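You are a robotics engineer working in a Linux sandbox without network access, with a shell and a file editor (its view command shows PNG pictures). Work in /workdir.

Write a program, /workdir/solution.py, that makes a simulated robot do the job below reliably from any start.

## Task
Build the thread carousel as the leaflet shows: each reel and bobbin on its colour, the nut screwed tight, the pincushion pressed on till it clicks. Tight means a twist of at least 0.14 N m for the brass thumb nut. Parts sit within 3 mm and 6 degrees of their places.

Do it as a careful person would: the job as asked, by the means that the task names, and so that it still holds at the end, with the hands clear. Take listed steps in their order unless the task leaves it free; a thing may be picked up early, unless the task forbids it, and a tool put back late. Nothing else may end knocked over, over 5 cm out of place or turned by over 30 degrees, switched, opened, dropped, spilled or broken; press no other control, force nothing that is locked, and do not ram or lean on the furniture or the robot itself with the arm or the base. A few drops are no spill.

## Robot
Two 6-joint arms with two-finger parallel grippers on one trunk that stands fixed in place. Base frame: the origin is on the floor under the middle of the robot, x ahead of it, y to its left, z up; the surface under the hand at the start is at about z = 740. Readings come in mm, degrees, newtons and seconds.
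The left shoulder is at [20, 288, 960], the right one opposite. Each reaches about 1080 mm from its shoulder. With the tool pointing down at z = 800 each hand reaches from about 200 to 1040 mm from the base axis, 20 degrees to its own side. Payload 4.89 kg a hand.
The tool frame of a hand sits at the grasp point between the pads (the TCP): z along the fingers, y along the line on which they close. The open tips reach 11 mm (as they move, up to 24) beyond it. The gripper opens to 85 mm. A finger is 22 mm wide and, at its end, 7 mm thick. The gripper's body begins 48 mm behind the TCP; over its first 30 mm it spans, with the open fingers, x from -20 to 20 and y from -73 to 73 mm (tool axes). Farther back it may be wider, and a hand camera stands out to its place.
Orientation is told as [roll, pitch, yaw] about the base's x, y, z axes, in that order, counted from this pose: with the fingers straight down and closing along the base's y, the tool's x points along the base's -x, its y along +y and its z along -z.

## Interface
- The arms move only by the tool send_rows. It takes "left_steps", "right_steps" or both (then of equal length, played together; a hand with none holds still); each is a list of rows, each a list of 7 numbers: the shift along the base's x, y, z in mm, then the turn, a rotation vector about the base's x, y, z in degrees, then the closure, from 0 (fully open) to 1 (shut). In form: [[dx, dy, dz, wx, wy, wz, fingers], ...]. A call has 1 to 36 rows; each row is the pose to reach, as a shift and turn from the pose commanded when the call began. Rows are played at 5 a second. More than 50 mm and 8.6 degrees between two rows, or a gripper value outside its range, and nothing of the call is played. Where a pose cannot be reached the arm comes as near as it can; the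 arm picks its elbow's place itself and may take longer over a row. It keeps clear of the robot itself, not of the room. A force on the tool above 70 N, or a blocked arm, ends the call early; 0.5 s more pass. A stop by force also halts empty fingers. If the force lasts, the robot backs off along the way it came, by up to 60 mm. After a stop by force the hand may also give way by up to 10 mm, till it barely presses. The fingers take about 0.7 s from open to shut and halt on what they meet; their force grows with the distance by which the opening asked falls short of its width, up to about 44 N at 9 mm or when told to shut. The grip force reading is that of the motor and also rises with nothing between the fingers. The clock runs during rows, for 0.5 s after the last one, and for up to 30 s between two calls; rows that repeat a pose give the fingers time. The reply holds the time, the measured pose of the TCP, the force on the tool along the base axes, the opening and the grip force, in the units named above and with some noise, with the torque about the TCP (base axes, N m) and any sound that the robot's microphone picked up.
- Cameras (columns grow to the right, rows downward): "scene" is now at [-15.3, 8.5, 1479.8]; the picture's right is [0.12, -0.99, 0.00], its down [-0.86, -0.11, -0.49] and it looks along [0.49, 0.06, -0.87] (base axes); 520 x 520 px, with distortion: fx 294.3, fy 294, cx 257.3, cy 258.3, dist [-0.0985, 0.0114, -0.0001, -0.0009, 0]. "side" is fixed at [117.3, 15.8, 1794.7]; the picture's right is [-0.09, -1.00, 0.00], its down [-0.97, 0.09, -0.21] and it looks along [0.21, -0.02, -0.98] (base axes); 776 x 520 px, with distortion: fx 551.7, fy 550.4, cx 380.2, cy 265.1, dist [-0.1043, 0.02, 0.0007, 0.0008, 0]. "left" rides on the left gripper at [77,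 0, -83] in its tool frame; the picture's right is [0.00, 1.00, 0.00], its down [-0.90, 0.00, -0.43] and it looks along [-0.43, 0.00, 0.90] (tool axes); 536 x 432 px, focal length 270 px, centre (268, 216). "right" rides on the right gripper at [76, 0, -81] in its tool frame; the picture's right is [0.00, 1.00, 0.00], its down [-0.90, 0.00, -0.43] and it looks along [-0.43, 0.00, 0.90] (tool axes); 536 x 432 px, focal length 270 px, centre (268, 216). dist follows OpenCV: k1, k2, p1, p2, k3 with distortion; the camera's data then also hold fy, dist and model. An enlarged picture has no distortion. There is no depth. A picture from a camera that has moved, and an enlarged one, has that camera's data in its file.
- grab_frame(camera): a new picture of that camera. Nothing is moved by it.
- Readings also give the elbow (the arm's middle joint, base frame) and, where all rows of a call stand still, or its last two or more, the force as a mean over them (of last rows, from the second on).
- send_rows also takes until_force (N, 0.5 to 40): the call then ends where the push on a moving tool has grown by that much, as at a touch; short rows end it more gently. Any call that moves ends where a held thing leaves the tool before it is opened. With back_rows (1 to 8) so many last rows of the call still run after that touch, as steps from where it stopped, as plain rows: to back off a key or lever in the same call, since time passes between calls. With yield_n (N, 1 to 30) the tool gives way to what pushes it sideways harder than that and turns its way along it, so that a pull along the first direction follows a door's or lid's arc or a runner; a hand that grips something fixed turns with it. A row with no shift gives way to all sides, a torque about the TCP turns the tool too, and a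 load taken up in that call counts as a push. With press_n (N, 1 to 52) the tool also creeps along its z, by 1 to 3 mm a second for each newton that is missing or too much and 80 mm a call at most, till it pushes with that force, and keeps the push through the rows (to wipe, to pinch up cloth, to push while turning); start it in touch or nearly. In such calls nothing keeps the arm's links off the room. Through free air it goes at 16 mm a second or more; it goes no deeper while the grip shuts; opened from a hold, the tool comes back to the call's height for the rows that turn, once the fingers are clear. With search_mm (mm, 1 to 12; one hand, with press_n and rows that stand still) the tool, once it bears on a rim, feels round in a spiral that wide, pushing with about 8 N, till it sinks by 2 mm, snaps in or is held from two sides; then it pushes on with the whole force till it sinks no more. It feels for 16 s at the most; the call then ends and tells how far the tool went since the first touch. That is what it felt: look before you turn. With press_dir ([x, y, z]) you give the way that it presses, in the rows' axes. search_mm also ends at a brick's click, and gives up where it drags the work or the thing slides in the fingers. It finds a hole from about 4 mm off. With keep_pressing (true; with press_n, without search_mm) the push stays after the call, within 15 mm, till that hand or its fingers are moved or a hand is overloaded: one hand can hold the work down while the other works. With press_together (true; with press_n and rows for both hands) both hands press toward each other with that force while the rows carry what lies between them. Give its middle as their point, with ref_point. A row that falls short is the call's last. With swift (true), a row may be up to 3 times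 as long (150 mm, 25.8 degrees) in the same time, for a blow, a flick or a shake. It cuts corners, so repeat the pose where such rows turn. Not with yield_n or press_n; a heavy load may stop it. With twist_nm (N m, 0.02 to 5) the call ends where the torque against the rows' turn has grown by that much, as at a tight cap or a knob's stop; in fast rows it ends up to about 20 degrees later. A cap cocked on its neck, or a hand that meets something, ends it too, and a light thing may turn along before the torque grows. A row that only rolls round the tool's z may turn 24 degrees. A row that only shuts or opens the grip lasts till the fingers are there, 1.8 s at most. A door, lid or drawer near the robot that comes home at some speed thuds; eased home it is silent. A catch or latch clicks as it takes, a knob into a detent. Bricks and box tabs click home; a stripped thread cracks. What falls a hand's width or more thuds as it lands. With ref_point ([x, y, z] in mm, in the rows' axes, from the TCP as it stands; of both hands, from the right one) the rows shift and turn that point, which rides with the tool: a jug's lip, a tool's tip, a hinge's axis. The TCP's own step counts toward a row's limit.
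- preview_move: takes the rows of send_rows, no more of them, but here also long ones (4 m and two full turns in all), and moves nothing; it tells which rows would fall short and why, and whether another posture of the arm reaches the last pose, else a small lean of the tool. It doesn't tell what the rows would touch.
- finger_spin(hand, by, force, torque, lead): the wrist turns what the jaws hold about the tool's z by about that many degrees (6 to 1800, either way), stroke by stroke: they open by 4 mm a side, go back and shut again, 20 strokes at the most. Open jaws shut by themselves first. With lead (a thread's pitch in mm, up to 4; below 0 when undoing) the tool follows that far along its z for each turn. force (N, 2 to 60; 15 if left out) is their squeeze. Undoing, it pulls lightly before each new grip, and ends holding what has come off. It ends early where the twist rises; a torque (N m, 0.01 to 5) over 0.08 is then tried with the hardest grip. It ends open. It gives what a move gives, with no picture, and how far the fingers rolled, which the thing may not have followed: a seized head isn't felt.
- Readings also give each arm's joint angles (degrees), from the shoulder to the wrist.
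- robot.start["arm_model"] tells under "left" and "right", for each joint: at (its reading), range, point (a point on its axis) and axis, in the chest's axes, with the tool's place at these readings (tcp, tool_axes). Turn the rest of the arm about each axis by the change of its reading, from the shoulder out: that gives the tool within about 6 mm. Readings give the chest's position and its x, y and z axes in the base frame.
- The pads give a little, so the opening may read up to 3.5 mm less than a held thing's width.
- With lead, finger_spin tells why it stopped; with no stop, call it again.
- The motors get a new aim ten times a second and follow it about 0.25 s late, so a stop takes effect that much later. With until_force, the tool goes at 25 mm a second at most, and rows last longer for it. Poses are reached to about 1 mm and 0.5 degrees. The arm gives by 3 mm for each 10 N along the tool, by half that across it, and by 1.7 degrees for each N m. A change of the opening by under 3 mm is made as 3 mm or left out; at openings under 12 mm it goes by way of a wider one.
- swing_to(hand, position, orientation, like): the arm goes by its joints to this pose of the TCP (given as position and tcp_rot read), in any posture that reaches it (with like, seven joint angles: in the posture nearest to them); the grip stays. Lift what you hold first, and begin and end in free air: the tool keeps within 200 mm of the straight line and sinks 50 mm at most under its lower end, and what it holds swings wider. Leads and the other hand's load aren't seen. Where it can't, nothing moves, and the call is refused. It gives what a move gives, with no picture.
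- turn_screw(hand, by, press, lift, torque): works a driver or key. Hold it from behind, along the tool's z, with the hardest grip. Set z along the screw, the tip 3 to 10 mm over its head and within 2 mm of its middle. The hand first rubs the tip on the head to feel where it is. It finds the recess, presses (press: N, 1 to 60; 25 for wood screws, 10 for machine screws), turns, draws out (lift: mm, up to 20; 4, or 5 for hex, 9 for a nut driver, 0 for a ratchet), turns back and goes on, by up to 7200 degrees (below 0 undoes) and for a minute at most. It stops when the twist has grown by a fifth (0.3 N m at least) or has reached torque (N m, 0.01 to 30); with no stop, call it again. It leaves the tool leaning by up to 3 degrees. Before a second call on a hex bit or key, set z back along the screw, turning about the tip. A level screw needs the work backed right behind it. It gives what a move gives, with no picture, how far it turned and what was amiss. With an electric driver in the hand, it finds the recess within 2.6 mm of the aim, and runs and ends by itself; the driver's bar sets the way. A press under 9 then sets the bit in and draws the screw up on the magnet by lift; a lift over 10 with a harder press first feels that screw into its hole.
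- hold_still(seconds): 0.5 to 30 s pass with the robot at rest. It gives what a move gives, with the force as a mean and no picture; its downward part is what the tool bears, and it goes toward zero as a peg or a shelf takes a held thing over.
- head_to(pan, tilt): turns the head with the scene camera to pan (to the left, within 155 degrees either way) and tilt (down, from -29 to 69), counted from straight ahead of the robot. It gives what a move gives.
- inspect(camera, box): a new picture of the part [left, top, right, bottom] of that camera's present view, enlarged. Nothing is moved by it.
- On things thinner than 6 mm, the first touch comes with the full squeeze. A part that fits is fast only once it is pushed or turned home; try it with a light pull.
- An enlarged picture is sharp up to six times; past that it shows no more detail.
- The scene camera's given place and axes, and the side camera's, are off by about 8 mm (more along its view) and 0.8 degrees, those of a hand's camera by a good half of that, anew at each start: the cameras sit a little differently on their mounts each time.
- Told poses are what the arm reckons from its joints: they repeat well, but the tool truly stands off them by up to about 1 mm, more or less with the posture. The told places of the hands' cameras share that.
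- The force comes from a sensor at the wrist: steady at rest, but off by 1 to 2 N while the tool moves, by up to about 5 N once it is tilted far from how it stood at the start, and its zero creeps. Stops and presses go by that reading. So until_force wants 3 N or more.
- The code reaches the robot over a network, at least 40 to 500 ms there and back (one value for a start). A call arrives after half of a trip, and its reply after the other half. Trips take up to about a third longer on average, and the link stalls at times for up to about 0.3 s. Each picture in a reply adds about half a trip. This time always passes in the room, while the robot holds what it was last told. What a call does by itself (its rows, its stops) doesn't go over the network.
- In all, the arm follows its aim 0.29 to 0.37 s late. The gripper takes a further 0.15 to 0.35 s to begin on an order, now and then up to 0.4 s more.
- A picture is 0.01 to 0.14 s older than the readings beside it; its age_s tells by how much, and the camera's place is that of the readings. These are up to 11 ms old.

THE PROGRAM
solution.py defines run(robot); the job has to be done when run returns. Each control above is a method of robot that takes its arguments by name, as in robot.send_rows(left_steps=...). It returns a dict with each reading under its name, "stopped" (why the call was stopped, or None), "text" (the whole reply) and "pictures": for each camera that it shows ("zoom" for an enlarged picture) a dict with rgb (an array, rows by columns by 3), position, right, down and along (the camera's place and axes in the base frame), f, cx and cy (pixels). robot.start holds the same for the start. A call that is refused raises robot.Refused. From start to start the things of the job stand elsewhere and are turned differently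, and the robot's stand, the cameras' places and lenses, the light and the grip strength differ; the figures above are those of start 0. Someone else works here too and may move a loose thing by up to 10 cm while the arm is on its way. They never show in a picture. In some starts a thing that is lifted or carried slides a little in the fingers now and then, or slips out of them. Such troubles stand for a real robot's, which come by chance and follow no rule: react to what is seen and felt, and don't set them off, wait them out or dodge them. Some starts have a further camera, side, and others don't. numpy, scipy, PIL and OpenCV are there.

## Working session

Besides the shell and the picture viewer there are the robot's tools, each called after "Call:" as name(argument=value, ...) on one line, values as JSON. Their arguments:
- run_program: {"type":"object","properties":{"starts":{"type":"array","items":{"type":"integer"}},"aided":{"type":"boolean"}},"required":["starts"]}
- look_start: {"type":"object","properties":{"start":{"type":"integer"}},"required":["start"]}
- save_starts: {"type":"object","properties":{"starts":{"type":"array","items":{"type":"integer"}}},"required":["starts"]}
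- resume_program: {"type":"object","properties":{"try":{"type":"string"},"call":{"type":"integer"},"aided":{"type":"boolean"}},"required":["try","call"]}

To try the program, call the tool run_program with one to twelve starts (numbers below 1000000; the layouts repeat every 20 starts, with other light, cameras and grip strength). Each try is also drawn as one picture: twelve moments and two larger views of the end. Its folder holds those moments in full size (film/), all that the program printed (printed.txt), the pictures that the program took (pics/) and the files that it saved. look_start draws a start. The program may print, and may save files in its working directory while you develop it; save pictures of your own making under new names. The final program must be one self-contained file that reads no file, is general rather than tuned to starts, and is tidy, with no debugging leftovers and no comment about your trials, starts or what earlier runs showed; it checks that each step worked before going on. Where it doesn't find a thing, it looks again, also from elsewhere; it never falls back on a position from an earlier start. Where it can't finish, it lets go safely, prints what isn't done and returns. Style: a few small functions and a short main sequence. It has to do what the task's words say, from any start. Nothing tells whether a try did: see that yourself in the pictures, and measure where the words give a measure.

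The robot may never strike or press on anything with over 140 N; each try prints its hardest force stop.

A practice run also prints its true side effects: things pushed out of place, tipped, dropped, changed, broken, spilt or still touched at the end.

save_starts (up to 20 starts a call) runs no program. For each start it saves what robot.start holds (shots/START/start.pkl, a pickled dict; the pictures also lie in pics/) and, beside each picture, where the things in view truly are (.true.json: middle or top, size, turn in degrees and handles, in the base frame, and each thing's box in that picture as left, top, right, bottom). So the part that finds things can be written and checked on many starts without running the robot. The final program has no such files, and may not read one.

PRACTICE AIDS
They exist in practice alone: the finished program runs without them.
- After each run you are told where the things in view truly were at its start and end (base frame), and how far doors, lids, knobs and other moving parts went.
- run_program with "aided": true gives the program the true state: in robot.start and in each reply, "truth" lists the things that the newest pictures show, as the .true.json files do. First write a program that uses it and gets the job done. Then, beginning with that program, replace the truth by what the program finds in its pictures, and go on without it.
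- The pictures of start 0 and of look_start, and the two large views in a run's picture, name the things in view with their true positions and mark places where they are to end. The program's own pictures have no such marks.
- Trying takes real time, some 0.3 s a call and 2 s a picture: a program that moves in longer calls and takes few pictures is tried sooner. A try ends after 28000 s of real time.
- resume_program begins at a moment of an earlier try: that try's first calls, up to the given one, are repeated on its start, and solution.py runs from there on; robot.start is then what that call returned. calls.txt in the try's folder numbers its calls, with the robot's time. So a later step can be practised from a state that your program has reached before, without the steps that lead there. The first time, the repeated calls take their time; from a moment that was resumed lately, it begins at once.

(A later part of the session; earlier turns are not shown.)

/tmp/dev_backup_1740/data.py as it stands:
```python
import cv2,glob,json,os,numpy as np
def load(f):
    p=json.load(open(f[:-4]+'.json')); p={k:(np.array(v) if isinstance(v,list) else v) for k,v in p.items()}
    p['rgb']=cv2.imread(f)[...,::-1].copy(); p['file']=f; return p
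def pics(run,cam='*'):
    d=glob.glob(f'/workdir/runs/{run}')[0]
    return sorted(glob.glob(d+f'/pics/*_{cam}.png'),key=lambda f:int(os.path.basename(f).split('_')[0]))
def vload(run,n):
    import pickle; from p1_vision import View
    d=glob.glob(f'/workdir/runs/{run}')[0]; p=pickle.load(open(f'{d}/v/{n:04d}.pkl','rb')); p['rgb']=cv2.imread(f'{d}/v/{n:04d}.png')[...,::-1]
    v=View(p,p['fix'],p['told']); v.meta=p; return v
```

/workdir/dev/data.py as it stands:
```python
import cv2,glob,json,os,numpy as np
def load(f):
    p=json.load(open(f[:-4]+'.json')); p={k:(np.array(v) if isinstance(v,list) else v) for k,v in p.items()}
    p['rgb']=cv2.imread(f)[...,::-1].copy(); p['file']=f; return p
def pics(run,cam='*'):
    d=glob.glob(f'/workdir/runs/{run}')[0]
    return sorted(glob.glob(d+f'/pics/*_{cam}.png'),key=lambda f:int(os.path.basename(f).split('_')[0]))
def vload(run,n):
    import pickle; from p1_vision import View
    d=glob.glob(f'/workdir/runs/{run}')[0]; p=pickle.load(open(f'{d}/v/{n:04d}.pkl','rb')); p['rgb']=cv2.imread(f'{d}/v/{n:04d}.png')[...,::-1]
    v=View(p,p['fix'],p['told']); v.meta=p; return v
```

Call:
run_program(starts=[76,77,78,79,80,81,82,83,84,85,86,87])

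```text
start 76: the program ran to its end; ended at 1399 s after 665 calls; force stops 0; side effects: none; picture: runs/029_start76/film.png
truly, at the start (base frame, mm): carousel foot middle [444.0, 134.0, 826.0], turned -155.0 degrees; white bearing ring middle [359.0, 276.0, 750.0], turned -172.0 degrees; large turntable middle [501.0, 427.0, 763.0], turned -90.0 degrees; long brown spacer middle [543.0, 297.0, 765.0], turned -90.0 degrees; white bearing ring middle [499.0, 277.0, 750.0], turned -55.0 degrees; small turntable middle [345.0, 427.0, 758.0], turned -90.0 degrees; black collar middle [469.0, 327.0, 751.0], turned -91.0 degrees; red cotton reel middle [536.0, -37.0, 764.0], turned -90.0 degrees; red plastic bobbin middle [307.0, -211.0, 751.0], turned 166.0 degrees; orange cotton reel middle [305.0, -56.0, 764.0], turned -168.0 degrees; orange plastic bobbin middle [440.0, -117.0, 751.0], turned -106.0 degrees; yellow cotton reel middle [544.0, -191.0, 764.0], turned -84.0 degrees; yellow plastic bobbin middle [392.0, -239.0, 751.0], turned 80.0 degrees; green cotton reel middle [307.0, -104.0, 764.0], turned -72.0 degrees; green plastic bobbin middle [300.0, -296.0, 746.0], turned -104.0 degrees; blue cotton reel middle [621.0, -163.0, 759.0], turned 179.0 degrees
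truly, at the end (base frame, mm): carousel foot middle [444.0, 135.0, 826.0], turned -157.0 degrees; white bearing ring middle [444.0, 135.0, 763.0], turned -174.0 degrees; large turntable middle [444.0, 135.0, 786.0], turned -92.0 degrees; long brown spacer middle [444.0, 135.0, 816.0], turned -92.0 degrees; white bearing ring middle [443.0, 135.0, 841.0], turned -57.0 degrees; small turntable middle [444.0, 135.0, 859.0], turned -92.0 degrees; black collar middle [444.0, 135.0, 878.0], turned -93.0 degrees; red cotton reel middle [393.0, 138.0, 795.0], turned -49.0 degrees; red plastic bobbin middle [405.0, 136.0, 860.0], turned 164.0 degrees; orange cotton reel middle [416.0, 91.0, 795.0], turned -170.0 degrees; orange plastic bobbin middle [423.0, 102.0, 860.0], turned -37.0 degrees; yellow cotton reel middle [468.0, 89.0, 795.0], turned -16.0 degrees; yellow plastic bobbin middle [461.0, 101.0, 860.0], turned 118.0 degrees; green cotton reel middle [497.0, 132.0, 795.0], turned -14.0 degrees; green plastic bobbin middle [483.0, 133.0, 860.0], turned -180.0 degrees; blue cotton reel middle [472.0, 179.0, 795.0], turned -113.0 degrees
the large turntable: it has slipped out of the fingers
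the small turntable: it is no longer where it was
The nut holds a twist of 0.21 N m.
The carousel is built.

start 77: the program ran to its end; ended at 1255 s after 615 calls; force stops 0; side effects: none; picture: runs/029_start77/film.png
truly, at the start (base frame, mm): carousel foot middle [449.0, 9.0, 826.0], turned -87.0 degrees; white bearing ring middle [330.0, 220.0, 750.0], turned 47.0 degrees; large turntable middle [501.0, 327.0, 763.0], turned -90.0 degrees; long brown spacer middle [533.0, 224.0, 765.0], turned 59.0 degrees; white bearing ring middle [630.0, 173.0, 745.0], turned 78.0 degrees; small turntable middle [350.0, 338.0, 758.0], turned 95.0 degrees; black collar middle [489.0, 224.0, 751.0], turned 39.0 degrees; red cotton reel middle [618.0, -136.0, 759.0], turned -11.0 degrees; red plastic bobbin middle [378.0, -283.0, 751.0], turned -25.0 degrees; orange cotton reel middle [472.0, -137.0, 764.0], turned -90.0 degrees; orange plastic bobbin middle [315.0, -343.0, 751.0], turned -80.0 degrees; yellow cotton reel middle [517.0, -324.0, 764.0], turned 90.0 degrees; yellow plastic bobbin middle [454.0, -392.0, 746.0], turned -18.0 degrees; green cotton reel middle [469.0, -214.0, 764.0], turned 15.0 degrees; green plastic bobbin middle [426.0, -217.0, 751.0], turned 7.0 degrees; blue cotton reel middle [620.0, -274.0, 759.0], turned -67.0 degrees
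truly, at the end (base frame, mm): carousel foot middle [450.0, 9.0, 826.0], turned -90.0 degrees; white bearing ring middle [451.0, 10.0, 763.0], turned 45.0 degrees; large turntable middle [450.0, 9.0, 786.0], turned -95.0 degrees; long brown spacer middle [451.0, 10.0, 816.0], turned 59.0 degrees; white bearing ring middle [450.0, 9.0, 841.0], turned 73.0 degrees; small turntable middle [451.0, 10.0, 859.0], turned 92.0 degrees; black collar middle [451.0, 9.0, 878.0], turned 36.0 degrees; red cotton reel middle [399.0, 14.0, 795.0], turned 27.0 degrees; red plastic bobbin middle [491.0, 11.0, 860.0], turned -59.0 degrees; orange cotton reel middle [421.0, -33.0, 795.0], turned -32.0 degrees; orange plastic bobbin middle [470.0, 44.0, 860.0], turned -53.0 degrees; yellow cotton reel middle [473.0, -38.0, 795.0], turned 146.0 degrees; yellow plastic bobbin middle [430.0, 43.0, 860.0], turned 29.0 degrees; green cotton reel middle [502.0, 5.0, 795.0], turned -88.0 degrees; green plastic bobbin middle [412.0, 9.0, 860.0], turned -105.0 degrees; blue cotton reel middle [480.0, 53.0, 795.0], turned -30.0 degrees
The nut holds a twist of 0.24 N m.
The carousel is built.

start 78: the program ran to its end; ended at 1326 s after 660 calls; force stops 0; side effects: none; picture: runs/029_start78/film.png
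truly, at the start (base frame, mm): carousel foot middle [410.0, 30.0, 826.0], turned -120.0 degrees; white bearing ring middle [301.0, 202.0, 750.0], turned -63.0 degrees; large turntable middle [451.0, 327.0, 763.0], turned -90.0 degrees; long brown spacer middle [511.0, 181.0, 765.0], turned -104.0 degrees; white bearing ring middle [349.0, 197.0, 750.0], turned -90.0 degrees; small turntable middle [295.0, 327.0, 758.0], turned -90.0 degrees; black collar middle [563.0, 242.0, 746.0], turned 86.0 degrees; red cotton reel middle [580.0, -210.0, 759.0], turned 3.0 degrees; red plastic bobbin middle [340.0, -201.0, 751.0], turned -152.0 degrees; orange cotton reel middle [408.0, -132.0, 764.0], turned 81.0 degrees; orange plastic bobbin middle [248.0, -195.0, 751.0], turned 86.0 degrees; yellow cotton reel middle [486.0, -269.0, 764.0], turned -90.0 degrees; yellow plastic bobbin middle [378.0, -177.0, 751.0], turned -1.0 degrees; green cotton reel middle [398.0, -388.0, 759.0], turned 102.0 degrees; green plastic bobbin middle [420.0, -189.0, 751.0], turned -80.0 degrees; blue cotton reel middle [476.0, -218.0, 764.0], turned 8.0 degrees
truly, at the end (base frame, mm): carousel foot middle [410.0, 30.0, 826.0], turned -122.0 degrees; white bearing ring middle [410.0, 30.0, 841.0], turned -63.0 degrees; large turntable middle [410.0, 30.0, 786.0], turned -101.0 degrees; long brown spacer middle [410.0, 30.0, 816.0], turned -108.0 degrees; white bearing ring middle [410.0, 30.0, 763.0], turned -93.0 degrees; small turntable middle [410.0, 30.0, 859.0], turned -90.0 degrees; black collar middle [410.0, 30.0, 878.0], turned 85.0 degrees; red cotton reel middle [359.0, 39.0, 795.0], turned 19.0 degrees; red plastic bobbin middle [371.0, 30.0, 860.0], turned -153.0 degrees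; orange cotton reel middle [376.0, -8.0, 795.0], turned 60.0 degrees; orange plastic bobbin middle [390.0, -4.0, 860.0], turned 14.0 degrees; yellow cotton reel middle [428.0, -19.0, 795.0], turned -42.0 degrees; yellow plastic bobbin middle [429.0, -5.0, 860.0], turned 47.0 degrees; green cotton reel middle [461.0, 21.0, 795.0], turned 161.0 degrees; green plastic bobbin middle [449.0, 29.0, 860.0], turned -23.0 degrees; blue cotton reel middle [444.0, 70.0, 795.0], turned 67.0 degrees
the large turntable: it has slipped out of the fingers
the red reel: it is no longer where it was
The nut holds a twist of 0.24 N m.
The carousel is built.

start 79: the program ran to its end; ended at 1339 s after 620 calls; force stops 0; side effects: none; picture: runs/029_start79/film.png
truly, at the start (base frame, mm): carousel foot middle [542.0, 123.0, 826.0], turned -70.0 degrees; white bearing ring middle [395.0, 307.0, 750.0], turned 153.0 degrees; large turntable middle [601.0, 427.0, 763.0], turned -90.0 degrees; long brown spacer middle [730.0, 400.0, 760.0], turned -69.0 degrees; white bearing ring middle [520.0, 275.0, 750.0], turned -111.0 degrees; small turntable middle [445.0, 427.0, 758.0], turned -90.0 degrees; black collar middle [592.0, 325.0, 751.0], turned 121.0 degrees; red cotton reel middle [716.0, -59.0, 759.0], turned 108.0 degrees; red plastic bobbin middle [395.0, -160.0, 751.0], turned 118.0 degrees; orange cotton reel middle [572.0, -37.0, 764.0], turned -90.0 degrees; orange plastic bobbin middle [497.0, -157.0, 751.0], turned -90.0 degrees; yellow cotton reel middle [636.0, -169.0, 764.0], turned -90.0 degrees; yellow plastic bobbin middle [435.0, -37.0, 751.0], turned -90.0 degrees; green cotton reel middle [549.0, -96.0, 764.0], turned 37.0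 degrees; green plastic bobbin middle [419.0, -92.0, 751.0], turned -54.0 degrees; blue cotton reel middle [717.0, -117.0, 759.0], turned -84.0 degrees
truly, at the end (base frame, mm): carousel foot middle [543.0, 123.0, 826.0], turned -73.0 degrees; white bearing ring middle [543.0, 123.0, 763.0], turned 149.0 degrees; large turntable middle [543.0, 122.0, 786.0], turned -72.0 degrees; long brown spacer middle [543.0, 123.0, 816.0], turned -72.0 degrees; white bearing ring middle [543.0, 123.0, 841.0], turned -109.0 degrees; small turntable middle [543.0, 123.0, 859.0], turned -90.0 degrees; black collar middle [543.0, 123.0, 878.0], turned 117.0 degrees; red cotton reel middle [494.0, 106.0, 795.0], turned 136.0 degrees; red plastic bobbin middle [505.0, 123.0, 860.0], turned 118.0 degrees; orange cotton reel middle [533.0, 72.0, 795.0], turned -32.0 degrees; orange plastic bobbin middle [524.0, 89.0, 860.0], turned -21.0 degrees; yellow cotton reel middle [582.0, 87.0, 795.0], turned -63.0 degrees; yellow plastic bobbin middle [562.0, 89.0, 860.0], turned -32.0 degrees; green cotton reel middle [593.0, 139.0, 795.0], turned -65.0 degrees; green plastic bobbin middle [581.0, 123.0, 860.0], turned 5.0 degrees; blue cotton reel middle [553.0, 174.0, 795.0], turned -36.0 degrees
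The nut holds a twist of 0.24 N m.
The carousel is built.

start 80: the program crashed; ended at 1083 s after 567 calls; force stops 0; side effects: carousel nut is still touched; picture: runs/029_start80/film.png
truly, at the start (base frame, mm): carousel foot middle [396.0, 100.0, 826.0], turned -10.0 degrees; white bearing ring middle [264.0, 225.0, 750.0], turned 79.0 degrees; large turntable middle [451.0, 377.0, 763.0], turned -90.0 degrees; long brown spacer middle [432.0, 215.0, 765.0], turned 116.0 degrees; white bearing ring middle [384.0, 232.0, 750.0], turned -40.0 degrees; small turntable middle [295.0, 377.0, 758.0], turned -90.0 degrees; black collar middle [573.0, 280.0, 746.0], turned -118.0 degrees; red cotton reel middle [570.0, -150.0, 759.0], turned 39.0 degrees; red plastic bobbin middle [312.0, -165.0, 751.0], turned -10.0 degrees; orange cotton reel middle [409.0, -99.0, 764.0], turned -2.0 degrees; orange plastic bobbin middle [306.0, -345.0, 746.0], turned 6.0 degrees; yellow cotton reel middle [486.0, -219.0, 764.0], turned -90.0 degrees; yellow plastic bobbin middle [256.0, -80.0, 751.0], turned -11.0 degrees; green cotton reel middle [422.0, -153.0, 764.0], turned -90.0 degrees; green plastic bobbin middle [249.0, -257.0, 751.0], turned 56.0 degrees; blue cotton reel middle [486.0, -153.0, 764.0], turned -90.0 degrees
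truly, at the end (base frame, mm): carousel foot middle [396.0, 100.0, 826.0], turned -10.0 degrees; white bearing ring middle [395.0, 100.0, 763.0], turned 80.0 degrees; large turntable middle [396.0, 100.0, 786.0], turned -87.0 degrees; long brown spacer middle [396.0, 100.0, 816.0], turned 113.0 degrees; white bearing ring middle [396.0, 100.0, 841.0], turned -38.0 degrees; small turntable middle [396.0, 100.0, 859.0], turned -90.0 degrees; black collar middle [396.0, 101.0, 878.0], turned -118.0 degrees; red cotton reel middle [344.0, 97.0, 795.0], turned 82.0 degrees; red plastic bobbin middle [358.0, 100.0, 860.0], turned -9.0 degrees; orange cotton reel middle [371.0, 54.0, 795.0], turned -20.0 degrees; orange plastic bobbin middle [376.0, 67.0, 860.0], turned 67.0 degrees; yellow cotton reel middle [424.0, 56.0, 795.0], turned -49.0 degrees; yellow plastic bobbin middle [416.0, 66.0, 860.0], turned -31.0 degrees; green cotton reel middle [448.0, 102.0, 795.0], turned -19.0 degrees; green plastic bobbin middle [436.0, 100.0, 860.0], turned 167.0 degrees; blue cotton reel middle [420.0, 146.0, 795.0], turned -30.0 degrees
the green bobbin: it is no longer where it was
the blue bobbin: the hand touched something on its way down
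Traceback (most recent call last):
  File "solution.py", line 1409, in run
    while steps and persist(bench, *steps[0]):
                    ~~~~~~~^^^^^^^^^^^^^^^^^^
  File "solution.py", line 1388, in persist
    step(bench, *arguments)
    ~~~~^^^^^^^^^^^^^^^^^^^
  File "solution.py", line 1274, in add
    put_on(bench, hand)
    ~~~~~~^^^^^^^^^^^^^
  File "solution.py", line 1248, in put_on
    lower(bench, hand, thread(hand, tip, poses[0].yaw), poses[0].yaw)
                       ~~~~~~^^^^^^^^^^^^^^^^^^^^^^^^^
  File "solution.py", line 1212, in thread
    hand.check_hold()
    ~~~~~~~~~~~~~~~^^
  File "solution.py", line 708, in check_hold
    fit = best_fit(view, part.shape, [(top, axis)], 16)
  File "solution.py", line 516, in best_fit
    found = sorted(((score, place, axis) for top, axis in guesses
  File "solution.py", line 517, in <genexpr>
    for score, place in spot(view, shape, top, reach, axis)[:1]), key=lambda entry: -entry[0])
                        ~~~~^^^^^^^^^^^^^^^^^^^^^^^^^^^^^^^
  File "solution.py", line 472, in spot
    image, points = view.plan(top, reach + np.abs(flat).max() + 3 * res, res)
                    ~~~~~~~~~^^^^^^^^^^^^^^^^^^^^^^^^^^^^^^^^^^^^^^^^^^^^^^^^
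  File "solution.py", line 191, in plan
    points = grid(centre, half, res)
  File "solution.py", line 135, in grid
    x, y = np.meshgrid(t, t, indexing='ij')
           ~~~~~~~~~~~^^^^^^^^^^^^^^^^^^^^^
numpy._core._exceptions._ArrayMemoryError: Unable to allocate 55.3 GiB for an array with shape (86179, 86179) and data type float64

start 81: the program ran to its end; ended at 1195 s after 641 calls; force stops 0; side effects: none; picture: runs/029_start81/film.png
truly, at the start (base frame, mm): carousel foot middle [402.0, 58.0, 826.0], turned -93.0 degrees; white bearing ring middle [324.0, 241.0, 750.0], turned -177.0 degrees; large turntable middle [470.0, 381.0, 763.0], turned -90.0 degrees; long brown spacer middle [529.0, 222.0, 765.0], turned 52.0 degrees; white bearing ring middle [365.0, 300.0, 750.0], turned -111.0 degrees; small turntable middle [325.0, 411.0, 758.0], turned -174.0 degrees; black collar middle [439.0, 252.0, 751.0], turned -90.0 degrees; red cotton reel middle [564.0, -104.0, 759.0], turned 114.0 degrees; red plastic bobbin middle [297.0, -224.0, 751.0], turned 174.0 degrees; orange cotton reel middle [422.0, -87.0, 764.0], turned -90.0 degrees; orange plastic bobbin middle [334.0, -134.0, 751.0], turned -75.0 degrees; yellow cotton reel middle [495.0, -212.0, 764.0], turned 50.0 degrees; yellow plastic bobbin middle [292.0, -262.0, 751.0], turned -4.0 degrees; green cotton reel middle [422.0, -153.0, 764.0], turned -90.0 degrees; green plastic bobbin middle [245.0, -75.0, 751.0], turned 61.0 degrees; blue cotton reel middle [486.0, -153.0, 764.0], turned -90.0 degrees
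truly, at the end (base frame, mm): carousel foot middle [403.0, 59.0, 826.0], turned -109.0 degrees; white bearing ring middle [403.0, 59.0, 841.0], turned 166.0 degrees; large turntable middle [403.0, 59.0, 786.0], turned -105.0 degrees; long brown spacer middle [403.0, 59.0, 816.0], turned 35.0 degrees; white bearing ring middle [403.0, 59.0, 763.0], turned -127.0 degrees; small turntable middle [403.0, 59.0, 859.0], turned 172.0 degrees; black collar middle [403.0, 59.0, 878.0], turned -106.0 degrees; red cotton reel middle [354.0, 72.0, 795.0], turned 100.0 degrees; red plastic bobbin middle [409.0, 98.0, 860.0], turned -179.0 degrees; orange cotton reel middle [366.0, 22.0, 795.0], turned -174.0 degrees; orange plastic bobbin middle [373.0, 83.0, 860.0], turned -129.0 degrees; yellow cotton reel middle [416.0, 9.0, 795.0], turned 95.0 degrees; yellow plastic bobbin middle [368.0, 45.0, 860.0], turned 23.0 degrees; green cotton reel middle [454.0, 45.0, 795.0], turned -56.0 degrees; green plastic bobbin middle [398.0, 21.0, 860.0], turned 16.0 degrees; blue cotton reel middle [440.0, 95.0, 795.0], turned -46.0 degrees
The nut holds a twist of 0.20 N m.
The carousel is built.

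start 82: the program ran to its end; ended at 1435 s after 650 calls; force stops 0; side effects: none; picture: runs/029_start82/film.png
truly, at the start (base frame, mm): carousel foot middle [407.0, 31.0, 826.0], turned 57.0 degrees; white bearing ring middle [244.0, 215.0, 750.0], turned 14.0 degrees; large turntable middle [451.0, 327.0, 763.0], turned -90.0 degrees; long brown spacer middle [530.0, 219.0, 765.0], turned 5.0 degrees; white bearing ring middle [351.0, 222.0, 750.0], turned -93.0 degrees; small turntable middle [295.0, 327.0, 758.0], turned -90.0 degrees; black collar middle [362.0, 166.0, 751.0], turned -53.0 degrees; red cotton reel middle [561.0, -193.0, 759.0], turned -20.0 degrees; red plastic bobbin middle [267.0, -272.0, 751.0], turned 14.0 degrees; orange cotton reel middle [355.0, -287.0, 764.0], turned 96.0 degrees; orange plastic bobbin middle [309.0, -379.0, 746.0], turned -111.0 degrees; yellow cotton reel middle [479.0, -334.0, 764.0], turned -108.0 degrees; yellow plastic bobbin middle [327.0, -212.0, 751.0], turned 160.0 degrees; green cotton reel middle [445.0, -184.0, 764.0], turned 85.0 degrees; green plastic bobbin middle [376.0, -147.0, 751.0], turned -93.0 degrees; blue cotton reel middle [573.0, -282.0, 759.0], turned 83.0 degrees
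truly, at the end (base frame, mm): carousel foot middle [407.0, 31.0, 826.0], turned 56.0 degrees; white bearing ring middle [407.0, 30.0, 841.0], turned 14.0 degrees; large turntable middle [407.0, 31.0, 786.0], turned -91.0 degrees; long brown spacer middle [407.0, 30.0, 816.0], turned -1.0 degrees; white bearing ring middle [407.0, 31.0, 763.0], turned -89.0 degrees; small turntable middle [407.0, 31.0, 859.0], turned -90.0 degrees; black collar middle [407.0, 31.0, 878.0], turned -58.0 degrees; red cotton reel middle [355.0, 32.0, 795.0], turned 9.0 degrees; red plastic bobbin middle [368.0, 30.0, 860.0], turned 14.0 degrees; orange cotton reel middle [380.0, -13.0, 795.0], turned 156.0 degrees; orange plastic bobbin middle [388.0, -3.0, 860.0], turned -121.0 degrees; yellow cotton reel middle [431.0, -14.0, 795.0], turned -49.0 degrees; yellow plastic bobbin middle [426.0, -2.0, 860.0], turned -140.0 degrees; green cotton reel middle [459.0, 31.0, 795.0], turned -26.0 degrees; green plastic bobbin middle [445.0, 31.0, 860.0], turned -24.0 degrees; blue cotton reel middle [433.0, 76.0, 795.0], turned 131.0 degrees
the purple reel: it is no longer where it was
the blue bobbin: the hand touched something on its way down
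The nut holds a twist of 0.24 N m.
The carousel is built.

start 83: the program ran to its end; ended at 1487 s after 672 calls; force stops 0; side effects: none; picture: runs/029_start83/film.png
truly, at the start (base frame, mm): carousel foot middle [457.0, 138.0, 826.0], turned -25.0 degrees; white bearing ring middle [362.0, 277.0, 750.0], turned -38.0 degrees; large turntable middle [501.0, 427.0, 763.0], turned -90.0 degrees; long brown spacer middle [543.0, 297.0, 765.0], turned -90.0 degrees; white bearing ring middle [612.0, 261.0, 745.0], turned 105.0 degrees; small turntable middle [347.0, 447.0, 758.0], turned 167.0 degrees; black collar middle [499.0, 300.0, 751.0], turned -34.0 degrees; red cotton reel middle [540.0, -55.0, 764.0], turned -54.0 degrees; red plastic bobbin middle [312.0, -294.0, 746.0], turned 126.0 degrees; orange cotton reel middle [468.0, -73.0, 764.0], turned -94.0 degrees; orange plastic bobbin middle [301.0, -107.0, 751.0], turned 39.0 degrees; yellow cotton reel middle [536.0, -169.0, 764.0], turned -90.0 degrees; yellow plastic bobbin middle [300.0, -197.0, 751.0], turned 118.0 degrees; green cotton reel middle [413.0, -177.0, 764.0], turned -103.0 degrees; green plastic bobbin middle [423.0, -81.0, 751.0], turned 97.0 degrees; blue cotton reel middle [551.0, -115.0, 764.0], turned 104.0 degrees
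truly, at the end (base frame, mm): carousel foot middle [457.0, 138.0, 826.0], turned -26.0 degrees; white bearing ring middle [458.0, 138.0, 763.0], turned -39.0 degrees; large turntable middle [457.0, 138.0, 786.0], turned -91.0 degrees; long brown spacer middle [457.0, 138.0, 816.0], turned -91.0 degrees; white bearing ring middle [457.0, 138.0, 841.0], turned 104.0 degrees; small turntable middle [457.0, 138.0, 859.0], turned 165.0 degrees; black collar middle [458.0, 138.0, 878.0], turned -33.0 degrees; red cotton reel middle [406.0, 139.0, 795.0], turned -84.0 degrees; red plastic bobbin middle [468.0, 175.0, 860.0], turned 156.0 degrees; orange cotton reel middle [430.0, 93.0, 795.0], turned -115.0 degrees; orange plastic bobbin middle [430.0, 165.0, 860.0], turned 28.0 degrees; yellow cotton reel middle [482.0, 93.0, 795.0], turned -50.0 degrees; yellow plastic bobbin middle [420.0, 129.0, 860.0], turned 136.0 degrees; green cotton reel middle [510.0, 137.0, 795.0], turned -14.0 degrees; green plastic bobbin middle [447.0, 101.0, 860.0], turned 157.0 degrees; blue cotton reel middle [484.0, 182.0, 795.0], turned 152.0 degrees
The nut holds a twist of 0.21 N m.
The carousel is built.

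start 84: the program ran to its end; ended at 1204 s after 614 calls; force stops 0; side effects: none; picture: runs/029_start84/film.png
truly, at the start (base frame, mm): carousel foot middle [468.0, 127.0, 826.0], turned -6.0 degrees; white bearing ring middle [327.0, 297.0, 750.0], turned -90.0 degrees; large turntable middle [501.0, 427.0, 763.0], turned -90.0 degrees; long brown spacer middle [573.0, 291.0, 765.0], turned 129.0 degrees; white bearing ring middle [391.0, 275.0, 750.0], turned -160.0 degrees; small turntable middle [345.0, 427.0, 758.0], turned -90.0 degrees; black collar middle [452.0, 289.0, 751.0], turned -145.0 degrees; red cotton reel middle [596.0, -53.0, 759.0], turned -80.0 degrees; red plastic bobbin middle [327.0, -83.0, 751.0], turned -47.0 degrees; orange cotton reel middle [478.0, -24.0, 764.0], turned 46.0 degrees; orange plastic bobbin middle [441.0, -297.0, 746.0], turned -99.0 degrees; yellow cotton reel middle [536.0, -169.0, 764.0], turned -90.0 degrees; yellow plastic bobbin middle [335.0, -37.0, 751.0], turned -90.0 degrees; green cotton reel middle [445.0, -94.0, 764.0], turned 42.0 degrees; green plastic bobbin middle [297.0, -174.0, 751.0], turned 108.0 degrees; blue cotton reel middle [536.0, -103.0, 764.0], turned -90.0 degrees
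truly, at the end (base frame, mm): carousel foot middle [468.0, 127.0, 826.0], turned -8.0 degrees; white bearing ring middle [469.0, 127.0, 763.0], turned -91.0 degrees; large turntable middle [468.0, 127.0, 786.0], turned -90.0 degrees; long brown spacer middle [468.0, 127.0, 816.0], turned 129.0 degrees; white bearing ring middle [468.0, 127.0, 841.0], turned -163.0 degrees; small turntable middle [468.0, 127.0, 859.0], turned -90.0 degrees; black collar middle [468.0, 127.0, 878.0], turned -146.0 degrees; red cotton reel middle [417.0, 127.0, 795.0], turned -41.0 degrees; red plastic bobbin middle [430.0, 127.0, 860.0], turned -47.0 degrees; orange cotton reel middle [442.0, 83.0, 795.0], turned 116.0 degrees; orange plastic bobbin middle [449.0, 94.0, 860.0], turned -29.0 degrees; yellow cotton reel middle [494.0, 82.0, 795.0], turned -31.0 degrees; yellow plastic bobbin middle [487.0, 93.0, 860.0], turned -31.0 degrees; green cotton reel middle [521.0, 127.0, 795.0], turned -80.0 degrees; green plastic bobbin middle [508.0, 126.0, 860.0], turned 137.0 degrees; blue cotton reel middle [494.0, 172.0, 795.0], turned -41.0 degrees
The nut holds a twist of 0.21 N m.
The carousel is built.

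start 85: the program ran to its end; ended at 1364 s after 638 calls; force stops 0; side effects: none; picture: runs/029_start85/film.png
truly, at the start (base frame, mm): carousel foot middle [667.0, 130.0, 826.0], turned -94.0 degrees; white bearing ring middle [551.0, 325.0, 750.0], turned 96.0 degrees; large turntable middle [701.0, 427.0, 763.0], turned -90.0 degrees; long brown spacer middle [775.0, 287.0, 765.0], turned 86.0 degrees; white bearing ring middle [626.0, 303.0, 750.0], turned -116.0 degrees; small turntable middle [556.0, 420.0, 758.0], turned -173.0 degrees; black collar middle [825.0, 365.0, 746.0], turned 41.0 degrees; red cotton reel middle [735.0, -118.0, 764.0], turned 30.0 degrees; red plastic bobbin middle [565.0, -235.0, 751.0], turned -107.0 degrees; orange cotton reel middle [589.0, -41.0, 764.0], turned -100.0 degrees; orange plastic bobbin middle [544.0, -169.0, 751.0], turned 20.0 degrees; yellow cotton reel middle [736.0, -169.0, 764.0], turned -90.0 degrees; yellow plastic bobbin middle [605.0, -90.0, 751.0], turned 171.0 degrees; green cotton reel middle [731.0, -33.0, 764.0], turned -93.0 degrees; green plastic bobbin middle [545.0, -96.0, 751.0], turned 62.0 degrees; blue cotton reel middle [829.0, -170.0, 759.0], turned -71.0 degrees
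truly, at the end (base frame, mm): carousel foot middle [666.0, 132.0, 826.0], turned -95.0 degrees; white bearing ring middle [667.0, 131.0, 763.0], turned 85.0 degrees; large turntable middle [666.0, 132.0, 786.0], turned -131.0 degrees; long brown spacer middle [666.0, 132.0, 816.0], turned 90.0 degrees; white bearing ring middle [667.0, 132.0, 841.0], turned -119.0 degrees; small turntable middle [666.0, 132.0, 859.0], turned -173.0 degrees; black collar middle [666.0, 132.0, 878.0], turned 40.0 degrees; red cotton reel middle [627.0, 166.0, 795.0], turned 69.0 degrees; red plastic bobbin middle [661.0, 170.0, 860.0], turned -107.0 degrees; orange cotton reel middle [618.0, 115.0, 795.0], turned -40.0 degrees; orange plastic bobbin middle [631.0, 147.0, 860.0], turned 90.0 degrees; yellow cotton reel middle [656.0, 81.0, 795.0], turned -33.0 degrees; yellow plastic bobbin middle [636.0, 108.0, 860.0], turned -130.0 degrees; green cotton reel middle [706.0, 97.0, 795.0], turned -33.0 degrees; green plastic bobbin middle [671.0, 94.0, 860.0], turned 122.0 degrees; blue cotton reel middle [715.0, 149.0, 795.0], turned -155.0 degrees
The nut holds a twist of 0.21 N m.
The carousel is built.

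start 86: the program ran to its end; ended at 1330 s after 629 calls; force stops 0; side effects: none; picture: runs/029_start86/film.png
truly, at the start (base frame, mm): carousel foot middle [666.0, 139.0, 826.0], turned 7.0 degrees; white bearing ring middle [527.0, 297.0, 750.0], turned -90.0 degrees; large turntable middle [701.0, 427.0, 763.0], turned -90.0 degrees; long brown spacer middle [833.0, 267.0, 760.0], turned -92.0 degrees; white bearing ring middle [599.0, 297.0, 750.0], turned -90.0 degrees; small turntable middle [545.0, 427.0, 758.0], turned -90.0 degrees; black collar middle [846.0, 361.0, 746.0], turned -2.0 degrees; red cotton reel middle [736.0, -37.0, 764.0], turned -90.0 degrees; red plastic bobbin middle [500.0, -299.0, 746.0], turned 30.0 degrees; orange cotton reel middle [566.0, -73.0, 764.0], turned 78.0 degrees; orange plastic bobbin middle [751.0, -245.0, 751.0], turned 69.0 degrees; yellow cotton reel middle [697.0, -237.0, 764.0], turned 167.0 degrees; yellow plastic bobbin middle [498.0, -225.0, 751.0], turned 152.0 degrees; green cotton reel middle [500.0, -140.0, 764.0], turned 105.0 degrees; green plastic bobbin middle [624.0, -103.0, 751.0], turned 136.0 degrees; blue cotton reel middle [725.0, -110.0, 764.0], turned 158.0 degrees
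truly, at the end (base frame, mm): carousel foot middle [583.0, 130.0, 826.0], turned 7.0 degrees; white bearing ring middle [584.0, 130.0, 841.0], turned -90.0 degrees; large turntable middle [583.0, 129.0, 786.0], turned -120.0 degrees; long brown spacer middle [583.0, 129.0, 816.0], turned -90.0 degrees; white bearing ring middle [584.0, 130.0, 763.0], turned -91.0 degrees; small turntable middle [584.0, 130.0, 859.0], turned -89.0 degrees; black collar middle [584.0, 129.0, 878.0], turned -3.0 degrees; red cotton reel middle [539.0, 156.0, 795.0], turned -80.0 degrees; red plastic bobbin middle [545.0, 129.0, 860.0], turned 31.0 degrees; orange cotton reel middle [539.0, 104.0, 795.0], turned 138.0 degrees; orange plastic bobbin middle [565.0, 95.0, 860.0], turned 60.0 degrees; yellow cotton reel middle [583.0, 78.0, 795.0], turned -174.0 degrees; yellow plastic bobbin middle [604.0, 96.0, 860.0], turned 142.0 degrees; green cotton reel middle [629.0, 103.0, 795.0], turned -8.0 degrees; green plastic bobbin middle [623.0, 130.0, 860.0], turned -175.0 degrees; blue cotton reel middle [629.0, 156.0, 795.0], turned -153.0 degrees
The nut holds a twist of 0.23 N m.
The carousel is built.

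start 87: the program ran to its end; ended at 1280 s after 613 calls; force stops 0; side effects: none; picture: runs/029_start87/film.png
truly, at the start (base frame, mm): carousel foot middle [518.0, 140.0, 826.0], turned -88.0 degrees; white bearing ring middle [366.0, 348.0, 750.0], turned -47.0 degrees; large turntable middle [546.0, 429.0, 763.0], turned -93.0 degrees; long brown spacer middle [616.0, 275.0, 765.0], turned 25.0 degrees; white bearing ring middle [682.0, 417.0, 745.0], turned -26.0 degrees; small turntable middle [390.0, 436.0, 758.0], turned -93.0 degrees; black collar middle [447.0, 320.0, 751.0], turned -49.0 degrees; red cotton reel middle [657.0, -70.0, 759.0], turned 98.0 degrees; red plastic bobbin middle [467.0, -23.0, 751.0], turned -14.0 degrees; orange cotton reel middle [522.0, -37.0, 764.0], turned -90.0 degrees; orange plastic bobbin middle [425.0, -32.0, 751.0], turned 74.0 degrees; yellow cotton reel middle [575.0, -194.0, 764.0], turned -139.0 degrees; yellow plastic bobbin middle [373.0, -198.0, 751.0], turned -93.0 degrees; green cotton reel middle [526.0, -121.0, 764.0], turned 73.0 degrees; green plastic bobbin middle [455.0, -70.0, 751.0], turned 103.0 degrees; blue cotton reel middle [587.0, -68.0, 764.0], turned 0.0 degrees
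truly, at the end (base frame, mm): carousel foot middle [518.0, 138.0, 826.0], turned -90.0 degrees; white bearing ring middle [518.0, 138.0, 841.0], turned -48.0 degrees; large turntable middle [517.0, 138.0, 786.0], turned -94.0 degrees; long brown spacer middle [518.0, 138.0, 816.0], turned 28.0 degrees; white bearing ring middle [518.0, 138.0, 763.0], turned -27.0 degrees; small turntable middle [518.0, 138.0, 859.0], turned -95.0 degrees; black collar middle [518.0, 139.0, 878.0], turned -51.0 degrees; red cotton reel middle [466.0, 142.0, 795.0], turned 136.0 degrees; red plastic bobbin middle [479.0, 141.0, 860.0], turned -36.0 degrees; orange cotton reel middle [489.0, 95.0, 795.0], turned -31.0 degrees; orange plastic bobbin middle [496.0, 107.0, 860.0], turned 93.0 degrees; yellow cotton reel middle [540.0, 92.0, 795.0], turned -81.0 degrees; yellow plastic bobbin middle [534.0, 103.0, 860.0], turned -25.0 degrees; green cotton reel middle [570.0, 135.0, 795.0], turned -39.0 degrees; green plastic bobbin middle [556.0, 135.0, 860.0], turned 151.0 degrees; blue cotton reel middle [547.0, 182.0, 795.0], turned 38.0 degrees
The nut holds a twist of 0.21 N m.
The carousel is built.
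```

```bash
cd /workdir; tail -32 runs/029_start80/calls.txt | tr '\n' ';'; echo; python3 - <<'E'
import cv2,numpy as np,json,sys
sys.path.insert(0,'dev'); import data
fs=data.pics('029_start80')[-12:]
ims=[]
for f in fs:
    im=cv2.imread(f); j=json.load(open(f[:-4]+'.json')); print(f[-14:],j['position'],j['along'],j['right'],j['f'])
    im=cv2.resize(im,(400,322)); cv2.putText(im,f.split('/')[-1],(4,16),0,.55,(255,255,255),2); ims.append(im)
cv2.imwrite('/tmp/nut80.png',np.vstack([np.hstack(ims[i:i+4]) for i in (0,4,8)]))
E
```

```text
536 1024.6 s send_rows;537 1025.9 s send_rows;538 1026.1 s inspect;539 1027.8 s send_rows;540 1030.7 s send_rows;541 1033.1 s send_rows;542 1035.1 s send_rows;543 1036.6 s send_rows;544 1038.1 s send_rows;545 1039.6 s send_rows;546 1039.8 s inspect;547 1044.5 s send_rows;548 1047.6 s send_rows;549 1047.8 s inspect;550 1052.4 s send_rows;551 1057.5 s send_rows;552 1060.2 s send_rows;553 1060.5 s inspect;554 1062.6 s send_rows;555 1065.1 s send_rows;556 1066.6 s send_rows;557 1068.3 s send_rows;558 1070.4 s send_rows;559 1070.6 s inspect;560 1075.5 s send_rows;561 1077.0 s send_rows;562 1077.3 s inspect;563 1079.3 s send_rows;564 1079.5 s inspect;565 1081.5 s send_rows;566 1082.8 s send_rows;567 1083.0 s inspect;
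s/578_zoom.png [489.2, 280.6, 881.4] [0.4271, 0.0007, -0.9042] [0.0053, 1.0, 0.0033] 1317.9
s/584_zoom.png [488.8, 279.2, 1063.4] [0.4314, 0.0035, -0.9021] [-0.0009, 1.0, 0.0035] 1058.1
s/586_zoom.png [332.3, 48.7, 1042.1] [0.4317, 0.0033, -0.902] [-0.001, 1.0, 0.0031] 1622.7
s/588_zoom.png [332.1, 152.2, 1042.3] [0.4314, 0.0038, -0.9022] [-0.0013, 1.0, 0.0036] 1622.7
s/591_zoom.png [312.8, 100.5, 1033.9] [0.4319, -0.0016, -0.902] [-0.0019, 1.0, -0.0026] 1052.6
s/600_zoom.png [311.1, 100.7, 1062.6] [0.4387, 0.0029, -0.8986] [0.0071, 1.0, 0.0068] 1354.8
s/603_zoom.png [484.7, -68.8, 1063.3] [0.4373, 0.0014, -0.8993] [0.0054, 1.0, 0.0041] 966.4
s/607_zoom.png [471.8, 4.6, 888.1] [0.0757, -0.426, -0.9016] [0.9857, 0.1687, 0.003] 1112.7
s/613_zoom.png [470.6, 4.5, 1064.0] [0.0789, -0.4258, -0.9013] [0.9841, 0.1772, 0.0024] 871.9
s/616_zoom.png [327.3, 193.3, 953.1] [0.1604, -0.9042, -0.3958] [0.9849, 0.1733, 0.003] 1188.2
s/618_zoom.png [430.5, 210.8, 953.0] [0.1605, -0.9041, -0.3959] [0.9848, 0.1734, 0.0033] 1168.4
s/621_zoom.png [373.2, 225.2, 948.0] [0.1618, -0.9041, -0.3955] [0.9848, 0.1738, 0.0056] 846.6
```

View /tmp/nut80.png

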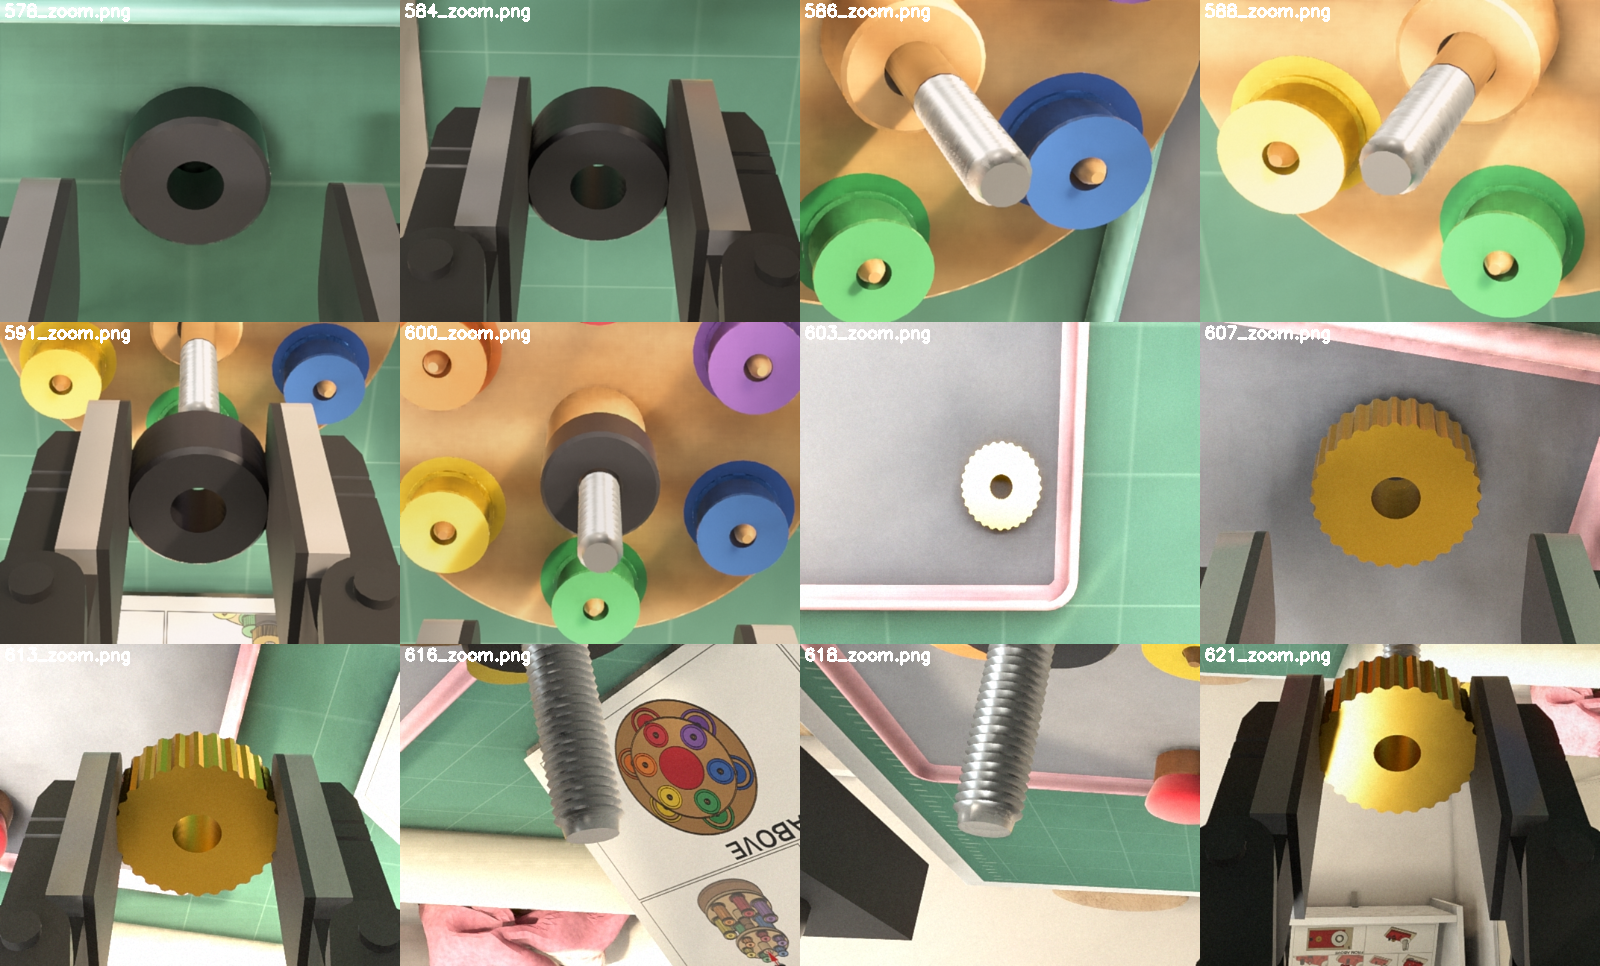

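Call:
save_starts(starts=[80])

```text
shots/80: start.pkl, pics/000_scene.true.json, pics/000_right.true.json, pics/000_left.true.json, pics/000_side.true.json
```

```bash
cd /workdir/dev; cat t24.py; ls ../runs/029_start80/pics | grep png | head -24 | tr '\n' ' '; grep -h "hold nut" ../runs/02[046]_start*/log.txt | awk '{print $NF}' | sort -n | tr '\n' ' '; echo; grep -h -A1 "   wide" ../runs/02[46]_start*/log.txt | grep -v "^--" | paste - - | awk '{print $3,$4,$7}' | sort -k3 | awk '{printf "%s:%s/%s ",$3,$1,$2}'
```

```text
import glob,re,pickle,numpy as np,os,sys,time
from p5_steps import *
import p3_hand
from data import vload
from multiprocessing import Pool
def job(a):
    run,n,old=a; v=vload(run,n); m=v.meta
    class H(Hand):
        def __init__(s): s.part=Part(m['kind'],m['tcp'],hold=Fit(*m['hold']))
        tcp=m['tcp']; tool=m['tool']
        def holding(s): return True
        def view(s,*a): return v
    L=[]; p3_hand.log=lambda *a: L.append(a)
    h=H(); t=time.process_time()
    try: h.check_hold(); ok=1
    except Trouble: ok=0
    return run,n,m['kind'],ok,h.part.hold,old,[l for l in L if 'wide' in l[0]],time.process_time()-t,m['hold']
J=[]
for d in sorted(glob.glob('/workdir/runs/0[12][90]*')):
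    for n,old in re.findall(r'pic (\d+)\n.*? hold [a-z ]+ [0-9.]+ \[(.*?)\]',open(d+'/log.txt').read()): J.append((os.path.basename(d),int(n),np.array(old.split(),float)))
print(len(J),os.cpu_count())
with Pool(2) as p: R=p.map(job,J)
print('wide',sum(bool(r[6]) for r in R),'time',max(r[7] for r in R))
for run,n,k,ok,h,old,w,t,h0 in R:
    if not ok or abs(h.top-old).max()>.45: print(run,n,k,ok,h.top,old,round(np.degrees(np.arctan2(h.axis[0],-h.axis[2])),1),round(h.support,2),w and np.array(w[0][1:]))
000_left.png 000_right.png 000_scene.png 000_side.png 007_right.png 010_right.png 013_right.png 015_right.png 019_left.png 022_left.png 024_left.png 027_left.png 030_left.png 032_zoom.png 038_zoom.png 046_zoom.png 049_zoom.png 051_zoom.png 055_zoom.png 066_zoom.png 069_zoom.png 074_zoom.png 081_zoom.png 084_zoom.png 0.6 0.65 0.65 0.65 0.65 0.66 0.66 0.66 0.66 0.66 0.66 0.67 0.67 0.67 0.67 0.67 0.67 0.68 0.68 0.68 0.68 0.68 0.68 0.68 0.68 0.68 0.68 0.68 0.69 0.69 0.69 0.69 0.69 0.69 0.69 0.69 0.69 0.69 0.7 0.7 0.7 0.7 0.7 0.7 0.7 0.7 0.7 0.7 0.7 0.7 0.7 0.7 0.7 0.7 0.7 0.7 0.7 0.7 0.7 0.7 0.7 0.7 0.71 0.71 0.71 0.71 0.71 0.71 0.71 0.71 0.71 0.71 0.71 0.72 0.72 0.72 0.72 0.72 0.73 0.73 0.73 0.73 0.74 0.74 0.74 0.75 
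large:0.56/0.72 large:0.6/0.59 large:0.62/0.62 nut:0.65/0.65 nut:0.65/0.66 nut:0.65/0.78 pincushion:0.57/0.73 pincushion:0.62/0.76 pincushion:0.63/0.72 pincushion:0.63/0.74 pincushion:0.63/0.76 pincushion:0.64/0.71 pincushion:0.64/0.72 pincushion:0.64/0.76 pincushion:0.65/0.69 pincushion:0.65/0.71 pincushion:0.65/0.82 small:0.54/0.54 small:0.54/0.54 small:0.57/0.57 small:0.58/0.58 small:0.58/0.58 small:0.59/0.59 small:0.59/0.59 small:0.59/0.59 small:0.59/0.59 small:0.59/0.59 small:0.59/0.59 small:0.6/0.6 small:0.6/0.6 small:0.6/0.6 small:0.61/0.61 small:0.61/0.61 small:0.61/0.61 small:0.61/0.61 small:0.62/0.62 small:0.62/0.62 small:0.62/0.62 small:0.62/0.68 small:0.63/0.63 small:0.63/0.63 small:0.63/0.63 small:0.64/0.64 small:0.64/0.64 small:0.64/0.64 small:0.64/0.64 small:0.64/0.64 small:0.64/0.64 small:0.64/0.64 small:0.64/0.64 small:0.64/0.64 small:0.65/0.65 small:0.65/0.65 
```

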